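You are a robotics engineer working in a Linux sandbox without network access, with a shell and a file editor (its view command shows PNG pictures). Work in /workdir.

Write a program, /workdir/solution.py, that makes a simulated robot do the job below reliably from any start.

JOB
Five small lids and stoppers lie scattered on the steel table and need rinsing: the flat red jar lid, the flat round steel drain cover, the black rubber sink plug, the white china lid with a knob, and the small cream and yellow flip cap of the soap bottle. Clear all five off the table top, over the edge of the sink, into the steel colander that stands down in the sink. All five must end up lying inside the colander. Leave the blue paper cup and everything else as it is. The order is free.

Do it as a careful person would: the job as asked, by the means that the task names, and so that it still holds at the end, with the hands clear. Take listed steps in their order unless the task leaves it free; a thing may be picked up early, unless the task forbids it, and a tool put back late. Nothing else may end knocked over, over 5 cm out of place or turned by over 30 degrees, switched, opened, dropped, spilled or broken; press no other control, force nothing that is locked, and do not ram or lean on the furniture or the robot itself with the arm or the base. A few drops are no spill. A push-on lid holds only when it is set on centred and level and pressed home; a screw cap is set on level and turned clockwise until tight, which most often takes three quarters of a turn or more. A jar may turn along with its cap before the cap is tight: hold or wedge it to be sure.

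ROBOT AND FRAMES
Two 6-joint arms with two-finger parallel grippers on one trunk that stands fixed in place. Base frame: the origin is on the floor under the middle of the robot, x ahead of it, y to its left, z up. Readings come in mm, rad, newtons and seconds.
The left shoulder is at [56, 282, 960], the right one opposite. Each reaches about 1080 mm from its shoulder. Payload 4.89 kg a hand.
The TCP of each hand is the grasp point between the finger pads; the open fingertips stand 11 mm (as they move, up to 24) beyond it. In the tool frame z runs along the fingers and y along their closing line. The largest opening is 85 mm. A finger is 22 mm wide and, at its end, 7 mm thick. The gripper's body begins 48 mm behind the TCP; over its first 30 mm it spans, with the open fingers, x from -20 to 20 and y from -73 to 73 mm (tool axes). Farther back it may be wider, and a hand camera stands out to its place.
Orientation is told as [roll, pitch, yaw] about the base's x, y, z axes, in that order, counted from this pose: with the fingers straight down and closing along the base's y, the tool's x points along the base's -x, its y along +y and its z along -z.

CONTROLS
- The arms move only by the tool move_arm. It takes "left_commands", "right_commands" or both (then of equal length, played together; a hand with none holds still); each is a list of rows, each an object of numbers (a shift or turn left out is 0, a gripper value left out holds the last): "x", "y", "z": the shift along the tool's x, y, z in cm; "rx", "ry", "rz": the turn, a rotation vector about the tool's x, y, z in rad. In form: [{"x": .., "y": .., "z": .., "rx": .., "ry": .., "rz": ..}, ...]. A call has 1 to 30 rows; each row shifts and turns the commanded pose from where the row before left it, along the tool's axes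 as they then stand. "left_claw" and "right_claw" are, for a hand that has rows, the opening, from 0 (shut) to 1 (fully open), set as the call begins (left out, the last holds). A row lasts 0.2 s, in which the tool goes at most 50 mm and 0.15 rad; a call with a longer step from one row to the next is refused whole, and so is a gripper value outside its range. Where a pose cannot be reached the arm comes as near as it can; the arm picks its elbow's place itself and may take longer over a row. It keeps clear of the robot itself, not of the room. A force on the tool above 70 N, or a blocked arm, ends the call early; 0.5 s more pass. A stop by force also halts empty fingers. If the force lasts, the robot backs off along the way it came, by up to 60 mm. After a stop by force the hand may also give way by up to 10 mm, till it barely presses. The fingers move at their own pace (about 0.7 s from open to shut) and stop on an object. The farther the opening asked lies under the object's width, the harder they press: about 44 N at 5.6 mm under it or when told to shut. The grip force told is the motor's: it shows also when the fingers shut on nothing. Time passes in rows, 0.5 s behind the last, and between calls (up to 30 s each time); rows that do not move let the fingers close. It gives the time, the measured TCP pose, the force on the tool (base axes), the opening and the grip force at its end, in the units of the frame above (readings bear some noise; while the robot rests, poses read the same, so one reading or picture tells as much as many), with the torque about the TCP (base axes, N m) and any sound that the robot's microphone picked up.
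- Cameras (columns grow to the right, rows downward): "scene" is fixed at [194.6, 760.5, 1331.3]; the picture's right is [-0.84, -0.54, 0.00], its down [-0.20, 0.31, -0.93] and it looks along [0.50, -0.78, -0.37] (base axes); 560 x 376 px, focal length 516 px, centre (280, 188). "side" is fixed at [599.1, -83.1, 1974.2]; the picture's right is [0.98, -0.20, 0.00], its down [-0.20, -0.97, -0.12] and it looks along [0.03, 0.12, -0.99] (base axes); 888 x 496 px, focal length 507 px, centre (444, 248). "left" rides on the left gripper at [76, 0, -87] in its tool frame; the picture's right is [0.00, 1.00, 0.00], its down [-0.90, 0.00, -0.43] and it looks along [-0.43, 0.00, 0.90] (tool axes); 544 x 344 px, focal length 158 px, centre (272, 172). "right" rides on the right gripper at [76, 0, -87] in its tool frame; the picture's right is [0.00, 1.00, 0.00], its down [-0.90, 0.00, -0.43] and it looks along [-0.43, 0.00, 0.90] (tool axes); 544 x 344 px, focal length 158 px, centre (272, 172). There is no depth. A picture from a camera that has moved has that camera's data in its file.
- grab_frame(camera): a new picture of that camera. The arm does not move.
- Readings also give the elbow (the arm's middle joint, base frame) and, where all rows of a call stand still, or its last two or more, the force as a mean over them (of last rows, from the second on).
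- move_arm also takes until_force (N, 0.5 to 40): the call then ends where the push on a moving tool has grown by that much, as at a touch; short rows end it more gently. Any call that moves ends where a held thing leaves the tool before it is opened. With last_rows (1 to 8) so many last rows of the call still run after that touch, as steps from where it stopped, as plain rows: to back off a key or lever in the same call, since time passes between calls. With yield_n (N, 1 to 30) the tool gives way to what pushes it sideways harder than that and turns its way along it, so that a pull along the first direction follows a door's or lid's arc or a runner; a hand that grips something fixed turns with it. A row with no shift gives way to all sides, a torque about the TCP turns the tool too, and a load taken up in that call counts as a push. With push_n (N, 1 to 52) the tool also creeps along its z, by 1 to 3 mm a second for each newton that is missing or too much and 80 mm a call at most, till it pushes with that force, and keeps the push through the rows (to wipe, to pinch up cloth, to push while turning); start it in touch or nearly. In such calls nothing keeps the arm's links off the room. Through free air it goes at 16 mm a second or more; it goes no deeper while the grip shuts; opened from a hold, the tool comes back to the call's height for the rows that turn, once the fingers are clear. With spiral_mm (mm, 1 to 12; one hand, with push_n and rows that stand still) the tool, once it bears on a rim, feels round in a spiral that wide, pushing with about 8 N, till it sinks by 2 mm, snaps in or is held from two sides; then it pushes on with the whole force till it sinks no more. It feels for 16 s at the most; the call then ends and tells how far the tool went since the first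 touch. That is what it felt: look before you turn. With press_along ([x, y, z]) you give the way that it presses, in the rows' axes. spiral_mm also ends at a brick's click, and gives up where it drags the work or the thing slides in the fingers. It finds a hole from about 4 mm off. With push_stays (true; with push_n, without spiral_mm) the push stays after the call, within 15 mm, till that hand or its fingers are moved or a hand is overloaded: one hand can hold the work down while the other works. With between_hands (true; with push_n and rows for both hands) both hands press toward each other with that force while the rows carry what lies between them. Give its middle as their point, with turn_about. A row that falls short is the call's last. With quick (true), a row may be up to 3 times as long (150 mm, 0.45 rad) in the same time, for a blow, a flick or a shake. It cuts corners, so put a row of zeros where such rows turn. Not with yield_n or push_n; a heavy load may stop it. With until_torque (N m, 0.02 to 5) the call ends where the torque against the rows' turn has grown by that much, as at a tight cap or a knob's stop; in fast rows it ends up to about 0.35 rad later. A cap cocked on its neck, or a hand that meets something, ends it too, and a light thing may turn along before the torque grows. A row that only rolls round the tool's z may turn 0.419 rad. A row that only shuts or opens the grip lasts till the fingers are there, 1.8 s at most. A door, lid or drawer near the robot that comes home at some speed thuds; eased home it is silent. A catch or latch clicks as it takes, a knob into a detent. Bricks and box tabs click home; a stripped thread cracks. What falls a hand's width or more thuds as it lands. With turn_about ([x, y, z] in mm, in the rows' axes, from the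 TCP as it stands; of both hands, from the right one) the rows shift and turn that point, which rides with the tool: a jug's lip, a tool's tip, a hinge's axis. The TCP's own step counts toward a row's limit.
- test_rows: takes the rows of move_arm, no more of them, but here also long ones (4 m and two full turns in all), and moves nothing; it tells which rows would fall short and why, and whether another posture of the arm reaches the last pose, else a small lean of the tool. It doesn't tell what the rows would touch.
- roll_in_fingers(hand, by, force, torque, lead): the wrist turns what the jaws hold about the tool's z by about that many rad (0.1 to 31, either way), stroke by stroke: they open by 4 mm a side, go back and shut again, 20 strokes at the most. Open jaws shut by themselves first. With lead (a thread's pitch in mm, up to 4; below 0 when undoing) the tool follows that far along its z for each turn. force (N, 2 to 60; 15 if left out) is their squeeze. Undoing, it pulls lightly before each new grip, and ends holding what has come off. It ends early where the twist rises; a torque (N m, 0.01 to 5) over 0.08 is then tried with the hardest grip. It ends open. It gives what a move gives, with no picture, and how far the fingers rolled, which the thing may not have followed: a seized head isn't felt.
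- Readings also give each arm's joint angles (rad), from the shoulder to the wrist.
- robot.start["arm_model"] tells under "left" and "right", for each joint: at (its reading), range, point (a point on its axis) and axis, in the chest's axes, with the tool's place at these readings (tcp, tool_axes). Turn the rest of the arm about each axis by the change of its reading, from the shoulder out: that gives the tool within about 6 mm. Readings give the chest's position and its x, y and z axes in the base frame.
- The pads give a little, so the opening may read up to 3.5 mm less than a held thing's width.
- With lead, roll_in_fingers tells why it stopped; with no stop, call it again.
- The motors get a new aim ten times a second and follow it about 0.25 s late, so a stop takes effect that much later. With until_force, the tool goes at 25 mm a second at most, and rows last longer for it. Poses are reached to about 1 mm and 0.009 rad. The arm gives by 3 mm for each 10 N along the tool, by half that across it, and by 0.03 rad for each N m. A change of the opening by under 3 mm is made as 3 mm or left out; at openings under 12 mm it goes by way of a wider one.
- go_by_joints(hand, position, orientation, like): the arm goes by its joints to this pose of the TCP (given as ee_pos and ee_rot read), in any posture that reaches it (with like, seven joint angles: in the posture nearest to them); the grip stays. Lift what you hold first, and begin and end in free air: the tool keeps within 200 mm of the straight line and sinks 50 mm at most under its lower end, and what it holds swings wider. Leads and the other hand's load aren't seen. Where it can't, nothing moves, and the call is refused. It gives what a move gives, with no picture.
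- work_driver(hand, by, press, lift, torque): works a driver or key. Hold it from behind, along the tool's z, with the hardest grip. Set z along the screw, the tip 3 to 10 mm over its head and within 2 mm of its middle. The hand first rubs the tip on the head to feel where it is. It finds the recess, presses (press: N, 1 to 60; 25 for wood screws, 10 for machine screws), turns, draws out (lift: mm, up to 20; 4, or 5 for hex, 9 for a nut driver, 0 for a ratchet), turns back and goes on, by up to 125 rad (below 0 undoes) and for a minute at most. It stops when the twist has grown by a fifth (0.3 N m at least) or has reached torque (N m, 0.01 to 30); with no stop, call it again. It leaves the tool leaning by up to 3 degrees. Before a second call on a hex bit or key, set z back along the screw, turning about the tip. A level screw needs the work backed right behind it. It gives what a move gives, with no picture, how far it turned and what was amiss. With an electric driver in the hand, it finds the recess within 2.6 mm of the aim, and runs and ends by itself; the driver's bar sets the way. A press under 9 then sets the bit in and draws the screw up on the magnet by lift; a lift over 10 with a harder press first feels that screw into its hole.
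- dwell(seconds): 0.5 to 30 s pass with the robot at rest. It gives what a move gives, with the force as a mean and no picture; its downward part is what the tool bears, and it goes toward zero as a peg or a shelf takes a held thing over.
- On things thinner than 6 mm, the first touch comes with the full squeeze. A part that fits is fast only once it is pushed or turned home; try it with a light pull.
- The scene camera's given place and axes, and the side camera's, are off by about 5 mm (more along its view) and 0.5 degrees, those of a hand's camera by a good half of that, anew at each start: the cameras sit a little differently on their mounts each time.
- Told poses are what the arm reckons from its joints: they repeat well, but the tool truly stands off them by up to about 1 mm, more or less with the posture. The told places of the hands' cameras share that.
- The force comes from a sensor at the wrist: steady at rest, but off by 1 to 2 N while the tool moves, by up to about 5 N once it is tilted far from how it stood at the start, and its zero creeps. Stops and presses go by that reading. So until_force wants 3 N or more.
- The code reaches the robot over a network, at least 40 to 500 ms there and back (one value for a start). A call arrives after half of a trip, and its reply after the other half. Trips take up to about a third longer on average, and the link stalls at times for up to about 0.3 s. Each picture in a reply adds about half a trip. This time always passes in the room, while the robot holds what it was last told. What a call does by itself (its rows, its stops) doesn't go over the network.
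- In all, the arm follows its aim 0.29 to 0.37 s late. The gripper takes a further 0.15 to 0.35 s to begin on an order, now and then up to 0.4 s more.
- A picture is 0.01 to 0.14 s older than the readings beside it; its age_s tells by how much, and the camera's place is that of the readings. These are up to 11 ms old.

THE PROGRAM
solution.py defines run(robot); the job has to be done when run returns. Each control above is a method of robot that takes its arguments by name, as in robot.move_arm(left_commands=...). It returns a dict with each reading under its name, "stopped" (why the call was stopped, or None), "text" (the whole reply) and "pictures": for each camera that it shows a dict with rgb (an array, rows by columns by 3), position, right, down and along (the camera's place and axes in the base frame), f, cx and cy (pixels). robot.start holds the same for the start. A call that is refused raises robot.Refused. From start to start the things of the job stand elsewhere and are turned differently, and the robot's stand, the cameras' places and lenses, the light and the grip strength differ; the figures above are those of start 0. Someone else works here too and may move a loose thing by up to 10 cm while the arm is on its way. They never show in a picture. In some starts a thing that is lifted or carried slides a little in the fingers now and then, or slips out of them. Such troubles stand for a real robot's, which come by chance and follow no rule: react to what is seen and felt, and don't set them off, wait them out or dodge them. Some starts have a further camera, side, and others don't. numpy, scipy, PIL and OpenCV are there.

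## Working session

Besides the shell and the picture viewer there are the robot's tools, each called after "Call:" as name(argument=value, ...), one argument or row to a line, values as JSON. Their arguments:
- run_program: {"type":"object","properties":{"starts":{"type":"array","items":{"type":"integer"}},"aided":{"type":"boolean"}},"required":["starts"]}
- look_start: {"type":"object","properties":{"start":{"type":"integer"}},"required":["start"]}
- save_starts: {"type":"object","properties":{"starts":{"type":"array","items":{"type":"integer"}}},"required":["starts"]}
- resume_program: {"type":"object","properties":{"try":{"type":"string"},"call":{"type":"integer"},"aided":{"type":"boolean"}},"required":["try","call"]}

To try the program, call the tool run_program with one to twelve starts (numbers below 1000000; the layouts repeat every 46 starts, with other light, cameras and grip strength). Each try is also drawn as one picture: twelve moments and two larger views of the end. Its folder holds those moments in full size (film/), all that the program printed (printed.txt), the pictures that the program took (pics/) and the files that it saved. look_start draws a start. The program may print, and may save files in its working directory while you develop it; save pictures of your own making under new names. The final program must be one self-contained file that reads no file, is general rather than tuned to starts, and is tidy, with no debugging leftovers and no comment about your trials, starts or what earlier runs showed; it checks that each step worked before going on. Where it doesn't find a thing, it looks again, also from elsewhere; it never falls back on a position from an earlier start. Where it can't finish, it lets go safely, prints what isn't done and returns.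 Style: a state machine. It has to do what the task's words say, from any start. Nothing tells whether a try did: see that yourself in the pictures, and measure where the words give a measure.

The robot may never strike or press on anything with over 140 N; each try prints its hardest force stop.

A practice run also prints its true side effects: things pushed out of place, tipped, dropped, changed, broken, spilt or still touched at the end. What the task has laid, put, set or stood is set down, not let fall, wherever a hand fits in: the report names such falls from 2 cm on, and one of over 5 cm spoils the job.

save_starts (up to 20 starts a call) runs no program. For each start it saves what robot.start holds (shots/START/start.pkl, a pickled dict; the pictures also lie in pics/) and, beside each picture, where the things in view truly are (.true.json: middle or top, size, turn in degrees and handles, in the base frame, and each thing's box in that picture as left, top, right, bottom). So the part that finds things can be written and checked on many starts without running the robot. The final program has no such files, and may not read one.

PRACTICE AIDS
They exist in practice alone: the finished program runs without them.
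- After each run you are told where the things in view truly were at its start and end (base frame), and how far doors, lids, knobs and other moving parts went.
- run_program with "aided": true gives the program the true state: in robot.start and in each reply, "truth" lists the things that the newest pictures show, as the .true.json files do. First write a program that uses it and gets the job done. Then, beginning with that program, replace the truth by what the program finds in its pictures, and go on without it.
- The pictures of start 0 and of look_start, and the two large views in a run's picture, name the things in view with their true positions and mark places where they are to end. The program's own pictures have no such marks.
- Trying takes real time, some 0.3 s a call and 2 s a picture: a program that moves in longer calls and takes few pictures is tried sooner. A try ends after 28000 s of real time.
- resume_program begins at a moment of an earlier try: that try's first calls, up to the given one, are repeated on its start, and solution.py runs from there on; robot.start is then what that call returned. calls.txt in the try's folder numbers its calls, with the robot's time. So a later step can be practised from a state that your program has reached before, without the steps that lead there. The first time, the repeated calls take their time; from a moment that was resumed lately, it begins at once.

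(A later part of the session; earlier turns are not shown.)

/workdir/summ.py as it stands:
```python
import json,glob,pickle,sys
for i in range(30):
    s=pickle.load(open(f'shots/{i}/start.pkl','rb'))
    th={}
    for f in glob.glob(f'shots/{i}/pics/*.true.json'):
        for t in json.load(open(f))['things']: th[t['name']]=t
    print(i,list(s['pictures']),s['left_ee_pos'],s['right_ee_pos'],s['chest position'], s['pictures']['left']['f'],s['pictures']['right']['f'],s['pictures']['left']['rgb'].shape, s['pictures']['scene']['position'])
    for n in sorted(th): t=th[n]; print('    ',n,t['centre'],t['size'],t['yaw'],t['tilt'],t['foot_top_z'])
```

```bash
cd /workdir; sed -i "s/t\['centre'\],t\['size'\],t\['yaw'\],t\['tilt'\],t\['foot_top_z'\]/{k:v for k,v in t.items() if k not in ('name','box','handles')}/" summ.py; python3 summ.py | tr -d "'" | sed 's/\.0\b//g'
```

```text
0 [scene, right, left, side] [489.8, 272.2, 1206.8] [453, -140.8, 1219.2] [-0.2, 0.1, 960] 158.2 158.2 (344, 544, 3) [ 194.6  760.5 1331.3]
     colander {centre: [774, -260, 775], size: [300, 236, 125], yaw: 71, tilt: 0, foot_top_z: [713, 838]}
     paper cup {centre: [818, 380, 947], size: [71, 71, 85], yaw: -90, tilt: 0, foot_top_z: [904, 989]}
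     red jar lid {centre: [618, 80, 907], size: [53, 53, 7], yaw: -90, tilt: 0, foot_top_z: [904, 911]}
     sink plug {centre: [722, 183, 918], size: [68, 68, 29], yaw: 8, tilt: 0, foot_top_z: [904, 933]}
     soap bottle cap {centre: [878, 50, 918], size: [30, 30, 29], yaw: -90, tilt: 0, foot_top_z: [904, 933]}
     steel drain cover {centre: [868, 179, 907], size: [49, 49, 6], yaw: -22, tilt: 0, foot_top_z: [904, 910]}
     sugar bowl lid {centre: [616, 323, 922], size: [78, 78, 36], yaw: 62, tilt: 0, foot_top_z: [904, 940]}
1 [scene, right, left, side] [482.1, 286.5, 1217.2] [543.4, -138, 1131.2] [-0.1, -0.1, 960.2] 158.2 158.2 (344, 544, 3) [ 343.  -908.7 1206.3]
     colander {centre: [837, -194, 775], size: [300, 236, 125], yaw: -27, tilt: 0, foot_top_z: [713, 838]}
     red jar lid {centre: [703, 130, 907], size: [53, 53, 7], yaw: -90, tilt: 0, foot_top_z: [904, 911]}
     sink plug {centre: [804, 190, 918], size: [68, 68, 29], yaw: -105, tilt: 0, foot_top_z: [904, 933]}
     soap bottle cap {centre: [963, 100, 918], size: [30, 30, 29], yaw: -90, tilt: 0, foot_top_z: [904, 933]}
     steel drain cover {centre: [1005, 185, 907], size: [49, 49, 6], yaw: 81, tilt: 0, foot_top_z: [904, 910]}
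     sugar bowl lid {centre: [569, 246, 922], size: [78, 78, 36], yaw: -1, tilt: 0, foot_top_z: [904, 940]}
2 [scene, right, left, side] [489.8, 272.8, 1151.1] [546.3, -125.6, 1151.7] [-0.1, -0.1, 960.1] 158.2 158.2 (344, 544, 3) [  -44.6 -1015.   1274.7]
     colander {centre: [805, -185, 775], size: [300, 236, 125], yaw: 177, tilt: 0, foot_top_z: [713, 838]}
     dish soap bottle {centre: [674, -495, 1029], size: [103, 59, 250], yaw: 60, tilt: 0, foot_top_z: [904, 1154]}
     paper cup {centre: [778, 430, 947], size: [71, 71, 85], yaw: -90, tilt: 0, foot_top_z: [904, 989]}
     red jar lid {centre: [578, 130, 907], size: [53, 53, 7], yaw: -90, tilt: 0, foot_top_z: [904, 911]}
     sink plug {centre: [719, 266, 918], size: [68, 68, 29], yaw: -29, tilt: 0, foot_top_z: [904, 933]}
     soap bottle cap {centre: [838, 100, 918], size: [30, 30, 29], yaw: -90, tilt: 0, foot_top_z: [904, 933]}
     soap bottle flip lid {centre: [838, 64, 927], moves: turns, axis: [1, 0, 0], pivot: [838, 82, 924], now: 152, shut_open: [0, 165]}
     steel drain cover {centre: [856, 187, 907], size: [49, 49, 6], yaw: -78, tilt: 0, foot_top_z: [904, 910]}
     sugar bowl lid {centre: [592, 334, 922], size: [78, 78, 36], yaw: 178, tilt: 0, foot_top_z: [904, 940]}
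3 [scene, right, left, side] [563.1, 332.6, 1121.8] [458.9, -120.8, 1181.6] [-0.1, -0, 960.1] 158.2 158.2 (344, 544, 3) [  108.6 -1140.1  1404.9]
     colander {centre: [866, -266, 775], size: [300, 236, 125], yaw: -79, tilt: 0, foot_top_z: [713, 838]}
     paper cup {centre: [887, 380, 947], size: [71, 71, 85], yaw: -90, tilt: 0, foot_top_z: [904, 989]}
     red jar lid {centre: [687, 80, 907], size: [53, 53, 7], yaw: -90, tilt: 0, foot_top_z: [904, 911]}
     sink plug {centre: [1052, 246, 918], size: [68, 68, 29], yaw: 42, tilt: 0, foot_top_z: [904, 933]}
     soap bottle cap {centre: [947, 50, 918], size: [30, 30, 29], yaw: -90, tilt: 0, foot_top_z: [904, 933]}
     steel drain cover {centre: [849, 247, 907], size: [49, 49, 6], yaw: -76, tilt: 0, foot_top_z: [904, 910]}
     sugar bowl lid {centre: [571, 394, 922], size: [78, 78, 36], yaw: -119, tilt: 0, foot_top_z: [904, 940]}
4 [scene, right, left, side] [503.8, 325.1, 1135.3] [462.2, -105.3, 1165.5] [0.1, -0.1, 960.1] 158.2 158.2 (344, 544, 3) [ -56.6  729.5 1176.8]
     colander {centre: [816, -215, 775], size: [300, 236, 125], yaw: -149, tilt: 0, foot_top_z: [713, 838]}
     paper cup {centre: [896, 430, 947], size: [71, 71, 85], yaw: -90, tilt: 0, foot_top_z: [904, 989]}
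     red jar lid {centre: [696, 130, 907], size: [53, 53, 7], yaw: -90, tilt: 0, foot_top_z: [904, 911]}
     sink plug {centre: [641, 268, 918], size: [68, 68, 29], yaw: 28, tilt: 0, foot_top_z: [904, 933]}
     soap bottle cap {centre: [956, 100, 918], size: [30, 30, 29], yaw: -90, tilt: 0, foot_top_z: [904, 933]}
     steel drain cover {centre: [899, 141, 907], size: [49, 49, 6], yaw: 100, tilt: 0, foot_top_z: [904, 910]}
     sugar bowl lid {centre: [710, 473, 922], size: [78, 78, 36], yaw: -19, tilt: 0, foot_top_z: [904, 940]}
5 [scene, right, left, side] [577.4, 337.2, 1132.8] [469.5, -70.6, 1154.3] [-0.1, 0.2, 960] 158.2 158.2 (344, 544, 3) [ 217.1 -767.9 1293.3]
     colander {centre: [832, -275, 775], size: [300, 236, 125], yaw: -175, tilt: 0, foot_top_z: [713, 838]}
     paper cup {centre: [805, 430, 947], size: [71, 71, 85], yaw: -90, tilt: 0, foot_top_z: [904, 989]}
     red jar lid {centre: [605, 130, 907], size: [53, 53, 7], yaw: -90, tilt: 0, foot_top_z: [904, 911]}
     sink plug {centre: [990, 281, 918], size: [68, 68, 29], yaw: 127, tilt: 0, foot_top_z: [904, 933]}
     soap bottle cap {centre: [865, 100, 918], size: [30, 30, 29], yaw: -90, tilt: 0, foot_top_z: [904, 933]}
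     soap bottle flip lid {centre: [865, 64, 927], moves: turns, axis: [1, 0, 0], pivot: [865, 82, 924], now: 152, shut_open: [0, 165]}
     steel drain cover {centre: [653, 49, 907], size: [49, 49, 6], yaw: 105, tilt: 0, foot_top_z: [904, 910]}
     sugar bowl lid {centre: [669, 488, 922], size: [78, 78, 36], yaw: -160, tilt: 0, foot_top_z: [904, 940]}
6 [scene, right, left, side] [575.4, 242.3, 1177.3] [602.1, -263, 1130.7] [0, 0, 960.1] 158.2 158.2 (344, 544, 3) [ 877.6  775.8 1267.1]
     colander {centre: [740, -378, 775], size: [300, 236, 125], yaw: 31, tilt: 0, foot_top_z: [713, 838]}
     dish soap bottle {centre: [594, -592, 1029], size: [103, 59, 250], yaw: -86, tilt: 0, foot_top_z: [904, 1154]}
     paper cup {centre: [744, 330, 947], size: [71, 71, 85], yaw: -90, tilt: 0, foot_top_z: [904, 989]}
     red jar lid {centre: [544, 30, 907], size: [53, 53, 7], yaw: -90, tilt: 0, foot_top_z: [904, 911]}
     sink plug {centre: [874, 186, 918], size: [68, 68, 29], yaw: -165, tilt: 0, foot_top_z: [904, 933]}
     soap bottle cap {centre: [804, 0, 918], size: [30, 30, 29], yaw: -90, tilt: 0, foot_top_z: [904, 933]}
     soap bottle flip lid {centre: [804, -36, 927], moves: turns, axis: [1, 0, 0], pivot: [804, -18, 924], now: 152, shut_open: [0, 165]}
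     steel drain cover {centre: [587, -82, 907], size: [49, 49, 6], yaw: 5, tilt: 0, foot_top_z: [904, 910]}
     sugar bowl lid {centre: [611, 220, 922], size: [78, 78, 36], yaw: -139, tilt: 0, foot_top_z: [904, 940]}
     tap lever {centre: [947, -355, 1003], moves: turns, axis: [0, 0, 1], pivot: [950, -389, 1003], now: 0, shut_open: [0, 42]}
     tap spout {centre: [932, -364, 1200], moves: turns, axis: [0, 0, 1], pivot: [1014, -403, 904], now: 0, shut_open: [0, 140]}
     tap temperature knob {centre: [958, -403, 1003], moves: turns, axis: [1, 0, 0], pivot: [1014, -403, 1003], now: -0, shut_open: [0, 90]}
7 [scene, right, left, side] [447.5, 157.3, 1214.4] [558.1, -220.9, 1146.8] [0.1, 0.1, 960] 158.2 158.2 (344, 544, 3) [ 425.3  810.2 1162. ]
     colander {centre: [781, -376, 775], size: [300, 236, 125], yaw: -98, tilt: 0, foot_top_z: [713, 838]}
     dish soap bottle {centre: [562, -577, 1029], size: [103, 59, 250], yaw: -83, tilt: 0, foot_top_z: [904, 1154]}
     paper cup {centre: [715, 330, 947], size: [71, 71, 85], yaw: -90, tilt: 0, foot_top_z: [904, 989]}
     red jar lid {centre: [515, 30, 907], size: [53, 53, 7], yaw: -90, tilt: 0, foot_top_z: [904, 911]}
     sink plug {centre: [626, 201, 918], size: [68, 68, 29], yaw: 107, tilt: 0, foot_top_z: [904, 933]}
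     soap bottle cap {centre: [775, 0, 918], size: [30, 30, 29], yaw: -90, tilt: 0, foot_top_z: [904, 933]}
     soap bottle flip lid {centre: [775, -36, 927], moves: turns, axis: [1, 0, 0], pivot: [775, -18, 924], now: 152, shut_open: [0, 165]}
     steel drain cover {centre: [543, -86, 907], size: [49, 49, 6], yaw: -103, tilt: 0, foot_top_z: [904, 910]}
     sugar bowl lid {centre: [509, 128, 922], size: [78, 78, 36], yaw: 136, tilt: 0, foot_top_z: [904, 940]}
     tap lever {centre: [947, -355, 1003], moves: turns, axis: [0, 0, 1], pivot: [950, -389, 1003], now: 0, shut_open: [0, 42]}
     tap spout {centre: [932, -364, 1200], moves: turns, axis: [0, 0, 1], pivot: [1014, -403, 904], now: 0, shut_open: [0, 140]}
8 [scene, right, left, side] [592.7, 331.6, 1139.8] [581.5, -178.6, 1134.4] [0, 0.1, 960.1] 158.2 158.2 (344, 544, 3) [ 866.1  873.1 1416. ]
     colander {centre: [758, -369, 775], size: [300, 236, 125], yaw: 178, tilt: 0, foot_top_z: [713, 838]}
     dish soap bottle {centre: [624, -603, 1029], size: [103, 59, 250], yaw: 36, tilt: 0, foot_top_z: [904, 1154]}
     paper cup {centre: [847, 330, 947], size: [71, 71, 85], yaw: -90, tilt: 0, foot_top_z: [904, 989]}
     red jar lid {centre: [647, 30, 907], size: [53, 53, 7], yaw: -90, tilt: 0, foot_top_z: [904, 911]}
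     sink plug {centre: [757, 265, 918], size: [68, 68, 29], yaw: 15, tilt: 0, foot_top_z: [904, 933]}
     soap bottle cap {centre: [907, 0, 918], size: [30, 30, 29], yaw: -90, tilt: 0, foot_top_z: [904, 933]}
     soap bottle flip lid {centre: [907, -36, 927], moves: turns, axis: [1, 0, 0], pivot: [907, -18, 924], now: 152, shut_open: [0, 165]}
     steel drain cover {centre: [525, -33, 907], size: [49, 49, 6], yaw: 144, tilt: 0, foot_top_z: [904, 910]}
     sugar bowl lid {centre: [653, 387, 922], size: [78, 78, 36], yaw: -84, tilt: 0, foot_top_z: [904, 940]}
     tap lever {centre: [947, -355, 1003], moves: turns, axis: [0, 0, 1], pivot: [950, -389, 1003], now: 0, shut_open: [0, 42]}
     tap spout {centre: [932, -364, 1200], moves: turns, axis: [0, 0, 1], pivot: [1014, -403, 904], now: 0, shut_open: [0, 140]}
9 [scene, right, left, side] [472.4, 303.7, 1218.9] [536.8, -160.3, 1121.1] [0, 0.1, 960.1] 158.2 158.2 (344, 544, 3) [ 902.9  845.7 1259.9]
     colander {centre: [769, -269, 775], size: [300, 236, 125], yaw: -152, tilt: 0, foot_top_z: [713, 838]}
     dish soap bottle {centre: [642, -492, 1029], size: [103, 59, 250], yaw: -55, tilt: 0, foot_top_z: [904, 1154]}
     paper cup {centre: [791, 430, 947], size: [71, 71, 85], yaw: -90, tilt: 0, foot_top_z: [904, 989]}
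     red jar lid {centre: [591, 130, 907], size: [53, 53, 7], yaw: -90, tilt: 0, foot_top_z: [904, 911]}
     sink plug {centre: [963, 292, 918], size: [68, 68, 29], yaw: 126, tilt: 0, foot_top_z: [904, 933]}
     soap bottle cap {centre: [851, 100, 918], size: [30, 30, 29], yaw: -90, tilt: 0, foot_top_z: [904, 933]}
     soap bottle flip lid {centre: [851, 64, 927], moves: turns, axis: [1, 0, 0], pivot: [851, 82, 924], now: 152, shut_open: [0, 165]}
     steel drain cover {centre: [549, -12, 907], size: [49, 49, 6], yaw: -34, tilt: 0, foot_top_z: [904, 910]}
     sugar bowl lid {centre: [620, 226, 922], size: [78, 78, 36], yaw: -106, tilt: 0, foot_top_z: [904, 940]}
10 [scene, right, left, side] [540.3, 318.1, 1214.4] [531.7, -176.5, 1132.4] [0, 0.1, 959.8] 158.2 158.2 (344, 544, 3) [-261.9  922.3 1325. ]
     colander {centre: [846, -248, 775], size: [300, 236, 125], yaw: -77, tilt: 0, foot_top_z: [713, 838]}
     dish soap bottle {centre: [544, -538, 1029], size: [103, 59, 250], yaw: -58, tilt: 0, foot_top_z: [904, 1154]}
     paper cup {centre: [801, 380, 947], size: [71, 71, 85], yaw: -90, tilt: 0, foot_top_z: [904, 989]}
     red jar lid {centre: [601, 80, 907], size: [53, 53, 7], yaw: -90, tilt: 0, foot_top_z: [904, 911]}
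     sink plug {centre: [553, 330, 918], size: [68, 68, 29], yaw: -39, tilt: 0, foot_top_z: [904, 933]}
     soap bottle cap {centre: [861, 50, 918], size: [30, 30, 29], yaw: -90, tilt: 0, foot_top_z: [904, 933]}
     soap bottle flip lid {centre: [861, 14, 927], moves: turns, axis: [1, 0, 0], pivot: [861, 32, 924], now: 152, shut_open: [0, 165]}
     steel drain cover {centre: [644, -30, 907], size: [49, 49, 6], yaw: 99, tilt: 0, foot_top_z: [904, 910]}
     sugar bowl lid {centre: [776, 251, 922], size: [78, 78, 36], yaw: 94, tilt: 0, foot_top_z: [904, 940]}
11 [scene, right, left, side] [500.3, 254.1, 1205.2] [452.6, -141.2, 1216.3] [-0.1, 0.1, 960.1] 158.2 158.2 (344, 544, 3) [ 425.8 -965.5 1172.9]
     colander {centre: [855, -302, 775], size: [300, 236, 125], yaw: 158, tilt: 0, foot_top_z: [713, 838]}
     paper cup {centre: [817, 330, 947], size: [71, 71, 85], yaw: -90, tilt: 0, foot_top_z: [904, 989]}
     red jar lid {centre: [617, 30, 907], size: [53, 53, 7], yaw: -90, tilt: 0, foot_top_z: [904, 911]}
     sink plug {centre: [733, 71, 918], size: [68, 68, 29], yaw: -85, tilt: 0, foot_top_z: [904, 933]}
     soap bottle cap {centre: [877, 0, 918], size: [30, 30, 29], yaw: -90, tilt: 0, foot_top_z: [904, 933]}
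     steel drain cover {centre: [969, -36, 907], size: [49, 49, 6], yaw: -3, tilt: 0, foot_top_z: [904, 910]}
     sugar bowl lid {centre: [706, 316, 922], size: [78, 78, 36], yaw: -74, tilt: 0, foot_top_z: [904, 940]}
12 [scene, right, left, side] [506, 240, 1182.8] [451.4, -146.6, 1218.1] [0, -0.1, 960.1] 158.2 158.2 (344, 544, 3) [1033.9  699.4 1312.7]
     colander {centre: [776, -292, 775], size: [300, 236, 125], yaw: -53, tilt: 0, foot_top_z: [713, 838]}
     paper cup {centre: [759, 380, 947], size: [71, 71, 85], yaw: -90, tilt: 0, foot_top_z: [904, 989]}
     red jar lid {centre: [559, 80, 907], size: [53, 53, 7], yaw: -90, tilt: 0, foot_top_z: [904, 911]}
     sink plug {centre: [892, 223, 918], size: [68, 68, 29], yaw: 3, tilt: 0, foot_top_z: [904, 933]}
     soap bottle cap {centre: [819, 50, 918], size: [30, 30, 29], yaw: -90, tilt: 0, foot_top_z: [904, 933]}
     steel drain cover {centre: [706, 188, 907], size: [49, 49, 6], yaw: 98, tilt: 0, foot_top_z: [904, 910]}
     sugar bowl lid {centre: [690, 68, 922], size: [78, 78, 36], yaw: -137, tilt: 0, foot_top_z: [904, 940]}
13 [scene, right, left, side] [499.1, 254.7, 1204.8] [449.4, -153.2, 1220.8] [-0.1, -0.2, 959.9] 158.2 158.2 (344, 544, 3) [ 271.8  692.4 1243.1]
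     colander {centre: [880, -317, 775], size: [300, 236, 125], yaw: 161, tilt: 0, foot_top_z: [713, 838]}
     dish soap bottle {centre: [599, -335, 1029], size: [103, 59, 250], yaw: 123, tilt: 0, foot_top_z: [904, 1154]}
     paper cup {centre: [799, 380, 947], size: [71, 71, 85], yaw: -90, tilt: 0, foot_top_z: [904, 989]}
     red jar lid {centre: [599, 80, 907], size: [53, 53, 7], yaw: -90, tilt: 0, foot_top_z: [904, 911]}
     sink plug {centre: [772, 125, 918], size: [68, 68, 29], yaw: 77, tilt: 0, foot_top_z: [904, 933]}
     soap bottle cap {centre: [859, 50, 918], size: [30, 30, 29], yaw: -90, tilt: 0, foot_top_z: [904, 933]}
     steel drain cover {centre: [922, 152, 907], size: [49, 49, 6], yaw: 169, tilt: 0, foot_top_z: [904, 910]}
     sugar bowl lid {centre: [671, 171, 922], size: [78, 78, 36], yaw: -93, tilt: 0, foot_top_z: [904, 940]}
< truncated lines 133-153 >
...1.9] [-0, 0, 959.9] 158.2 158.2 (344, 544, 3) [  146.4 -1275.3  1285.7]
     colander {centre: [825, -316, 775], size: [300, 236, 125], yaw: 44, tilt: 0, foot_top_z: [713, 838]}
     dish soap bottle {centre: [763, -598, 1029], size: [103, 59, 250], yaw: 115, tilt: 0, foot_top_z: [904, 1154]}
     paper cup {centre: [882, 330, 947], size: [71, 71, 85], yaw: -90, tilt: 0, foot_top_z: [904, 989]}
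     red jar lid {centre: [682, 30, 907], size: [53, 53, 7], yaw: -90, tilt: 0, foot_top_z: [904, 911]}
     sink plug {centre: [859, -86, 918], size: [68, 68, 29], yaw: -89, tilt: 0, foot_top_z: [904, 933]}
     soap bottle cap {centre: [942, 0, 918], size: [30, 30, 29], yaw: -90, tilt: 0, foot_top_z: [904, 933]}
     steel drain cover {centre: [962, 97, 907], size: [49, 49, 6], yaw: 0, tilt: 0, foot_top_z: [904, 910]}
     sugar bowl lid {centre: [655, 205, 922], size: [78, 78, 36], yaw: 39, tilt: 0, foot_top_z: [904, 940]}
17 [scene, right, left, side] [449.1, 152.1, 1221.8] [580.9, -290.9, 1117.8] [-0, 0, 960.1] 158.2 158.2 (344, 544, 3) [1055.7 -987.  1175.7]
     colander {centre: [809, -278, 775], size: [300, 236, 125], yaw: 122, tilt: 0, foot_top_z: [713, 838]}
     dish soap bottle {centre: [686, -522, 1029], size: [103, 59, 250], yaw: -33, tilt: 0, foot_top_z: [904, 1154]}
     red jar lid {centre: [678, 80, 907], size: [53, 53, 7], yaw: -90, tilt: 0, foot_top_z: [904, 911]}
     sink plug {centre: [886, -30, 918], size: [68, 68, 29], yaw: 111, tilt: 0, foot_top_z: [904, 933]}
     soap bottle cap {centre: [938, 50, 918], size: [30, 30, 29], yaw: -90, tilt: 0, foot_top_z: [904, 933]}
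     steel drain cover {centre: [766, -19, 907], size: [49, 49, 6], yaw: 9, tilt: 0, foot_top_z: [904, 910]}
     sugar bowl lid {centre: [534, 105, 922], size: [78, 78, 36], yaw: -86, tilt: 0, foot_top_z: [904, 940]}
     tap lever {centre: [997, -305, 1003], moves: turns, axis: [0, 0, 1], pivot: [1000, -339, 1003], now: 0, shut_open: [0, 42]}
     tap spout {centre: [982, -314, 1200], moves: turns, axis: [0, 0, 1], pivot: [1064, -353, 904], now: 0, shut_open: [0, 140]}
     tap temperature knob {centre: [1008, -353, 1003], moves: turns, axis: [1, 0, 0], pivot: [1064, -353, 1003], now: -0, shut_open: [0, 90]}
18 [scene, right, left, side] [502.1, 248.9, 1144.4] [450.3, -149.2, 1194.4] [0.1, -0, 960] 158.2 158.2 (344, 544, 3) [ 216.4 -967.6 1213.8]
     colander {centre: [778, -315, 775], size: [300, 236, 125], yaw: 12, tilt: 0, foot_top_z: [713, 838]}
     dish soap bottle {centre: [510, -482, 1029], size: [103, 59, 250], yaw: -143, tilt: 0, foot_top_z: [904, 1154]}
     paper cup {centre: [679, 380, 947], size: [71, 71, 85], yaw: -90, tilt: 0, foot_top_z: [904, 989]}
     red jar lid {centre: [479, 80, 907], size: [53, 53, 7], yaw: -90, tilt: 0, foot_top_z: [904, 911]}
     sink plug {centre: [630, 234, 918], size: [68, 68, 29], yaw: 19, tilt: 0, foot_top_z: [904, 933]}
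     soap bottle cap {centre: [739, 50, 918], size: [30, 30, 29], yaw: -90, tilt: 0, foot_top_z: [904, 933]}
     soap bottle flip lid {centre: [739, 14, 927], moves: turns, axis: [1, 0, 0], pivot: [739, 32, 924], now: 152, shut_open: [0, 165]}
     steel drain cover {centre: [477, -23, 907], size: [49, 49, 6], yaw: 143, tilt: 0, foot_top_z: [904, 910]}
     sugar bowl lid {centre: [519, 393, 922], size: [78, 78, 36], yaw: -144, tilt: 0, foot_top_z: [904, 940]}
19 [scene, right, left, side] [556.8, 305, 1140.6] [520.2, -208.4, 1178.2] [-0.1, 0.1, 960] 158.2 158.2 (344, 544, 3) [ 217.1 -895.4 1164. ]
     colander {centre: [768, -295, 775], size: [300, 236, 125], yaw: 53, tilt: 0, foot_top_z: [713, 838]}
     dish soap bottle {centre: [646, -537, 1029], size: [103, 59, 250], yaw: -80, tilt: 0, foot_top_z: [904, 1154]}
     paper cup {centre: [795, 380, 947], size: [71, 71, 85], yaw: -90, tilt: 0, foot_top_z: [904, 989]}
     red jar lid {centre: [595, 80, 907], size: [53, 53, 7], yaw: -90, tilt: 0, foot_top_z: [904, 911]}
     sink plug {centre: [713, 109, 918], size: [68, 68, 29], yaw: -143, tilt: 0, foot_top_z: [904, 933]}
     soap bottle cap {centre: [855, 50, 918], size: [30, 30, 29], yaw: -90, tilt: 0, foot_top_z: [904, 933]}
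     steel drain cover {centre: [789, -23, 907], size: [49, 49, 6], yaw: -142, tilt: 0, foot_top_z: [904, 910]}
     sugar bowl lid {centre: [674, 451, 922], size: [78, 78, 36], yaw: -95, tilt: 0, foot_top_z: [904, 940]}
20 [scene, right, left, side] [560.6, 219.6, 1158.2] [456, -132.5, 1205.3] [0.1, -0.1, 959.8] 158.2 158.2 (344, 544, 3) [ 524.1  758.5 1192.1]
     colander {centre: [855, -340, 775], size: [300, 236, 125], yaw: 60, tilt: 0, foot_top_z: [713, 838]}
     red jar lid {centre: [750, 30, 907], size: [53, 53, 7], yaw: -90, tilt: 0, foot_top_z: [904, 911]}
     sink plug {centre: [977, 183, 918], size: [68, 68, 29], yaw: -91, tilt: 0, foot_top_z: [904, 933]}
     soap bottle cap {centre: [1010, 0, 918], size: [30, 30, 29], yaw: -90, tilt: 0, foot_top_z: [904, 933]}
     steel drain cover {centre: [886, 197, 907], size: [49, 49, 6], yaw: -145, tilt: 0, foot_top_z: [904, 910]}
     sugar bowl lid {centre: [757, 152, 922], size: [78, 78, 36], yaw: 16, tilt: 0, foot_top_z: [904, 940]}
21 [scene, right, left, side] [466.2, 383.2, 1171.2] [469.1, -69.6, 1145.2] [0, -0.1, 960] 158.2 158.2 (344, 544, 3) [ 528.4 -903.4 1275. ]
     colander {centre: [851, -199, 775], size: [300, 236, 125], yaw: 119, tilt: 0, foot_top_z: [713, 838]}
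     red jar lid {centre: [661, 130, 907], size: [53, 53, 7], yaw: -90, tilt: 0, foot_top_z: [904, 911]}
     sink plug {centre: [1019, 264, 918], size: [68, 68, 29], yaw: 130, tilt: 0, foot_top_z: [904, 933]}
     soap bottle cap {centre: [921, 100, 918], size: [30, 30, 29], yaw: -90, tilt: 0, foot_top_z: [904, 933]}
     steel drain cover {centre: [780, 326, 907], size: [49, 49, 6], yaw: 57, tilt: 0, foot_top_z: [904, 910]}
     sugar bowl lid {centre: [618, 411, 922], size: [78, 78, 36], yaw: 161, tilt: 0, foot_top_z: [904, 940]}
22 [scene, right, left, side] [572.8, 310.9, 1198.7] [534.4, -169.7, 1165.3] [0, 0.1, 960.2] 158.2 158.2 (344, 544, 3) [  42.  -783.  1190.5]
     colander {centre: [755, -253, 775], size: [300, 236, 125], yaw: -7, tilt: 0, foot_top_z: [713, 838]}
     dish soap bottle {centre: [714, -547, 1029], size: [103, 59, 250], yaw: -54, tilt: 0, foot_top_z: [904, 1154]}
     paper cup {centre: [712, 380, 947], size: [71, 71, 85], yaw: -90, tilt: 0, foot_top_z: [904, 989]}
     red jar lid {centre: [512, 80, 907], size: [53, 53, 7], yaw: -90, tilt: 0, foot_top_z: [904, 911]}
     sink plug {centre: [633, 224, 918], size: [68, 68, 29], yaw: -50, tilt: 0, foot_top_z: [904, 933]}
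     soap bottle cap {centre: [772, 50, 918], size: [30, 30, 29], yaw: -90, tilt: 0, foot_top_z: [904, 933]}
     soap bottle flip lid {centre: [772, 14, 927], moves: turns, axis: [1, 0, 0], pivot: [772, 32, 924], now: 152, shut_open: [0, 165]}
     steel drain cover {centre: [781, -34, 907], size: [49, 49, 6], yaw: 1, tilt: 0, foot_top_z: [904, 910]}
     sugar bowl lid {centre: [524, 379, 922], size: [78, 78, 36], yaw: -72, tilt: 0, foot_top_z: [904, 940]}
     tap spout {centre: [932, -314, 1200], moves: turns, axis: [0, 0, 1], pivot: [1014, -353, 904], now: 0, shut_open: [0, 140]}
23 [scene, right, left, side] [527.9, 188, 1144.2] [504.9, -243.7, 1179.2] [-0, -0, 960] 158.2 158.2 (344, 544, 3) [ 365.4 -928.1 1387.9]
     colander {centre: [793, -285, 775], size: [300, 236, 125], yaw: -161, tilt: 0, foot_top_z: [713, 838]}
     dish soap bottle {centre: [727, -588, 1029], size: [103, 59, 250], yaw: -98, tilt: 0, foot_top_z: [904, 1154]}
     paper cup {centre: [737, 330, 947], size: [71, 71, 85], yaw: -90, tilt: 0, foot_top_z: [904, 989]}
     red jar lid {centre: [537, 30, 907], size: [53, 53, 7], yaw: -90, tilt: 0, foot_top_z: [904, 911]}
     sink plug {centre: [853, 121, 918], size: [68, 68, 29], yaw: 43, tilt: 0, foot_top_z: [904, 933]}
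     soap bottle cap {centre: [797, 0, 918], size: [30, 30, 29], yaw: -90, tilt: 0, foot_top_z: [904, 933]}
     soap bottle flip lid {centre: [797, -36, 927], moves: turns, axis: [1, 0, 0], pivot: [797, -18, 924], now: 152, shut_open: [0, 165]}
     steel drain cover {centre: [559, -37, 907], size: [49, 49, 6], yaw: -6, tilt: 0, foot_top_z: [904, 910]}
     sugar bowl lid {centre: [679, 227, 922], size: [78, 78, 36], yaw: -98, tilt: 0, foot_top_z: [904, 940]}
24 [scene, right, left, side] [511.7, 227.7, 1151.2] [546.6, -273.7, 1136.3] [-0, -0, 960] 158.2 158.2 (344, 544, 3) [  91.  -903.5 1286. ]
     colander {centre: [782, -329, 775], size: [300, 236, 125], yaw: 102, tilt: 0, foot_top_z: [713, 838]}
     dish soap bottle {centre: [726, -546, 1029], size: [103, 59, 250], yaw: -53, tilt: 0, foot_top_z: [904, 1154]}
     paper cup {centre: [714, 380, 947], size: [71, 71, 85], yaw: -90, tilt: 0, foot_top_z: [904, 989]}
     red jar lid {centre: [514, 80, 907], size: [53, 53, 7], yaw: -90, tilt: 0, foot_top_z: [904, 911]}
     sink plug {centre: [566, -22, 918], size: [68, 68, 29], yaw: 102, tilt: 0, foot_top_z: [904, 933]}
     soap bottle cap {centre: [774, 50, 918], size: [30, 30, 29], yaw: -90, tilt: 0, foot_top_z: [904, 933]}
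     soap bottle flip lid {centre: [774, 14, 927], moves: turns, axis: [1, 0, 0], pivot: [774, 32, 924], now: 152, shut_open: [0, 165]}
     steel drain cover {centre: [730, -40, 907], size: [49, 49, 6], yaw: -39, tilt: 0, foot_top_z: [904, 910]}
     sugar bowl lid {centre: [518, 284, 922], size: [78, 78, 36], yaw: -166, tilt: 0, foot_top_z: [904, 940]}
     tap lever {centre: [947, -305, 1003], moves: turns, axis: [0, 0, 1], pivot: [950, -339, 1003], now: 0, shut_open: [0, 42]}
     tap spout {centre: [932, -314, 1200], moves: turns, axis: [0, 0, 1], pivot: [1014, -353, 904], now: 0, shut_open: [0, 140]}
     tap temperature knob {centre: [958, -353, 1003], moves: turns, axis: [1, 0, 0], pivot: [1014, -353, 1003], now: -0, shut_open: [0, 90]}
25 [scene, right, left, side] [468.3, 308.5, 1222.4] [466.2, -87, 1166.8] [0.1, -0.1, 960.1] 158.2 158.2 (344, 544, 3) [1051.1 -930.  1255.8]
     colander {centre: [820, -266, 775], size: [300, 236, 125], yaw: 47, tilt: 0, foot_top_z: [713, 838]}
     dish soap bottle {centre: [548, -415, 1029], size: [103, 59, 250], yaw: 170, tilt: 0, foot_top_z: [904, 1154]}
     paper cup {centre: [785, 380, 947], size: [71, 71, 85], yaw: -90, tilt: 0, foot_top_z: [904, 989]}
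     red jar lid {centre: [585, 80, 907], size: [53, 53, 7], yaw: -90, tilt: 0, foot_top_z: [904, 911]}
     sink plug {centre: [759, 212, 918], size: [68, 68, 29], yaw: -158, tilt: 0, foot_top_z: [904, 933]}
     soap bottle cap {centre: [845, 50, 918], size: [30, 30, 29], yaw: -90, tilt: 0, foot_top_z: [904, 933]}
     steel drain cover {centre: [921, 90, 907], size: [49, 49, 6], yaw: 86, tilt: 0, foot_top_z: [904, 910]}
     sugar bowl lid {centre: [609, 418, 922], size: [78, 78, 36], yaw: 96, tilt: 0, foot_top_z: [904, 940]}
26 [scene, right, left, side] [558.9, 328.6, 1164.9] [381.4, -73.5, 1216] [0.2, -0, 959.9] 158.2 158.2 (344, 544, 3) [ 180.6 -777.  1365.2]
     colander {centre: [801, -280, 775], size: [300, 236, 125], yaw: -102, tilt: 0, foot_top_z: [713, 838]}
     paper cup {centre: [796, 430, 947], size: [71, 71, 85], yaw: -90, tilt: 0, foot_top_z: [904, 989]}
     red jar lid {centre: [596, 130, 907], size: [53, 53, 7], yaw: -90, tilt: 0, foot_top_z: [904, 911]}
     sink plug {centre: [942, 320, 918], size: [68, 68, 29], yaw: 60, tilt: 0, foot_top_z: [904, 933]}
     soap bottle cap {centre: [856, 100, 918], size: [30, 30, 29], yaw: -90, tilt: 0, foot_top_z: [904, 933]}
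     steel drain cover {centre: [885, 23, 907], size: [49, 49, 6], yaw: 97, tilt: 0, foot_top_z: [904, 910]}
     sugar bowl lid {centre: [668, 381, 922], size: [78, 78, 36], yaw: 74, tilt: 0, foot_top_z: [904, 940]}
27 [scene, right, left, side] [484.8, 280.3, 1133.8] [464, -99.9, 1165.7] [0, 0.2, 960] 158.2 158.2 (344, 544, 3) [   40.5 -1121.   1450.7]
     colander {centre: [751, -239, 775], size: [300, 236, 125], yaw: -123, tilt: 0, foot_top_z: [713, 838]}
     paper cup {centre: [696, 430, 947], size: [71, 71, 85], yaw: -90, tilt: 0, foot_top_z: [904, 989]}
     red jar lid {centre: [496, 130, 907], size: [53, 53, 7], yaw: -90, tilt: 0, foot_top_z: [904, 911]}
     sink plug {centre: [582, 250, 918], size: [68, 68, 29], yaw: 28, tilt: 0, foot_top_z: [904, 933]}
     soap bottle cap {centre: [756, 100, 918], size: [30, 30, 29], yaw: -90, tilt: 0, foot_top_z: [904, 933]}
     soap bottle flip lid {centre: [756, 64, 927], moves: turns, axis: [1, 0, 0], pivot: [756, 82, 924], now: 152, shut_open: [0, 165]}
     steel drain cover {centre: [841, 4, 907], size: [49, 49, 6], yaw: 58, tilt: 0, foot_top_z: [904, 910]}
     sugar bowl lid {centre: [594, 446, 922], size: [78, 78, 36], yaw: -112, tilt: 0, foot_top_z: [904, 940]}
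28 [scene, right, left, side] [553.7, 348.8, 1213.9] [533, -171.1, 1185.8] [-0.1, -0.2, 960] 158.2 158.2 (344, 544, 3) [ -49.4  615.2 1387.1]
     colander {centre: [816, -298, 775], size: [300, 236, 125], yaw: 68, tilt: 0, foot_top_z: [713, 838]}
     paper cup {centre: [841, 380, 947], size: [71, 71, 85], yaw: -90, tilt: 0, foot_top_z: [904, 989]}
     red jar lid {centre: [641, 80, 907], size: [53, 53, 7], yaw: -90, tilt: 0, foot_top_z: [904, 911]}
     sink plug {centre: [791, 260, 918], size: [68, 68, 29], yaw: 102, tilt: 0, foot_top_z: [904, 933]}
     soap bottle cap {centre: [901, 50, 918], size: [30, 30, 29], yaw: -90, tilt: 0, foot_top_z: [904, 933]}
     steel drain cover {centre: [626, -46, 907], size: [49, 49, 6], yaw: -43, tilt: 0, foot_top_z: [904, 910]}
     sugar bowl lid {centre: [606, 392, 922], size: [78, 78, 36], yaw: -47, tilt: 0, foot_top_z: [904, 940]}
29 [scene, right, left, side] [514.7, 222.1, 1164.8] [619, -233, 1129.9] [0, 0.1, 960.1] 158.2 158.2 (344, 544, 3) [ 232.4  847.1 1226.8]
     colander {centre: [908, -316, 775], size: [300, 236, 125], yaw: 99, tilt: 0, foot_top_z: [713, 838]}
     dish soap bottle {centre: [591, -414, 1029], size: [103, 59, 250], yaw: 81, tilt: 0, foot_top_z: [904, 1154]}
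     paper cup {centre: [798, 380, 947], size: [71, 71, 85], yaw: -90, tilt: 0, foot_top_z: [904, 989]}
     red jar lid {centre: [598, 80, 907], size: [53, 53, 7], yaw: -90, tilt: 0, foot_top_z: [904, 911]}
     sink plug {centre: [941, 141, 918], size: [68, 68, 29], yaw: -150, tilt: 0, foot_top_z: [904, 933]}
     soap bottle cap {centre: [858, 50, 918], size: [30, 30, 29], yaw: -90, tilt: 0, foot_top_z: [904, 933]}
     soap bottle flip lid {centre: [858, 14, 927], moves: turns, axis: [1, 0, 0], pivot: [858, 32, 924], now: 152, shut_open: [0, 165]}
     steel drain cover {centre: [727, -8, 907], size: [49, 49, 6], yaw: 24, tilt: 0, foot_top_z: [904, 910]}
     sugar bowl lid {centre: [698, 412, 922], size: [78, 78, 36], yaw: -97, tilt: 0, foot_top_z: [904, 940]}
     tap spout {centre: [1032, -314, 1200], moves: turns, axis: [0, 0, 1], pivot: [1114, -353, 904], now: 0, shut_open: [0, 140]}
```

```bash
cd /workdir; mkdir -p tmp; cat > mont.py <<'E'
import pickle,sys,numpy as np,cv2
cam=sys.argv[1]; ids=[int(a) for a in sys.argv[4:]]; cols=int(sys.argv[2]); sc=float(sys.argv[3])
ims=[]
for i in ids:
    s=pickle.load(open(f'shots/{i}/start.pkl','rb'))
    im=cv2.resize(s['pictures'][cam]['rgb'][:,:,::-1],None,fx=sc,fy=sc,interpolation=cv2.INTER_AREA if sc<1 else cv2.INTER_CUBIC).copy()
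    cv2.putText(im,str(i),(5,20),0,0.7,(0,255,255),2); ims.append(im)
while len(ims)%cols: ims.append(ims[0]*0)
cv2.imwrite(f'tmp/m_{cam}.png',np.vstack([np.hstack(ims[i:i+cols]) for i in range(0,len(ims),cols)]))
E
python3 mont.py side 3 0.7 1 2 3 4 5 6 7 8 13 16 17 29;  python3 mont.py scene 3 1 1 2 3 6 7 13 17 25 29
```

```text
(no output)
```

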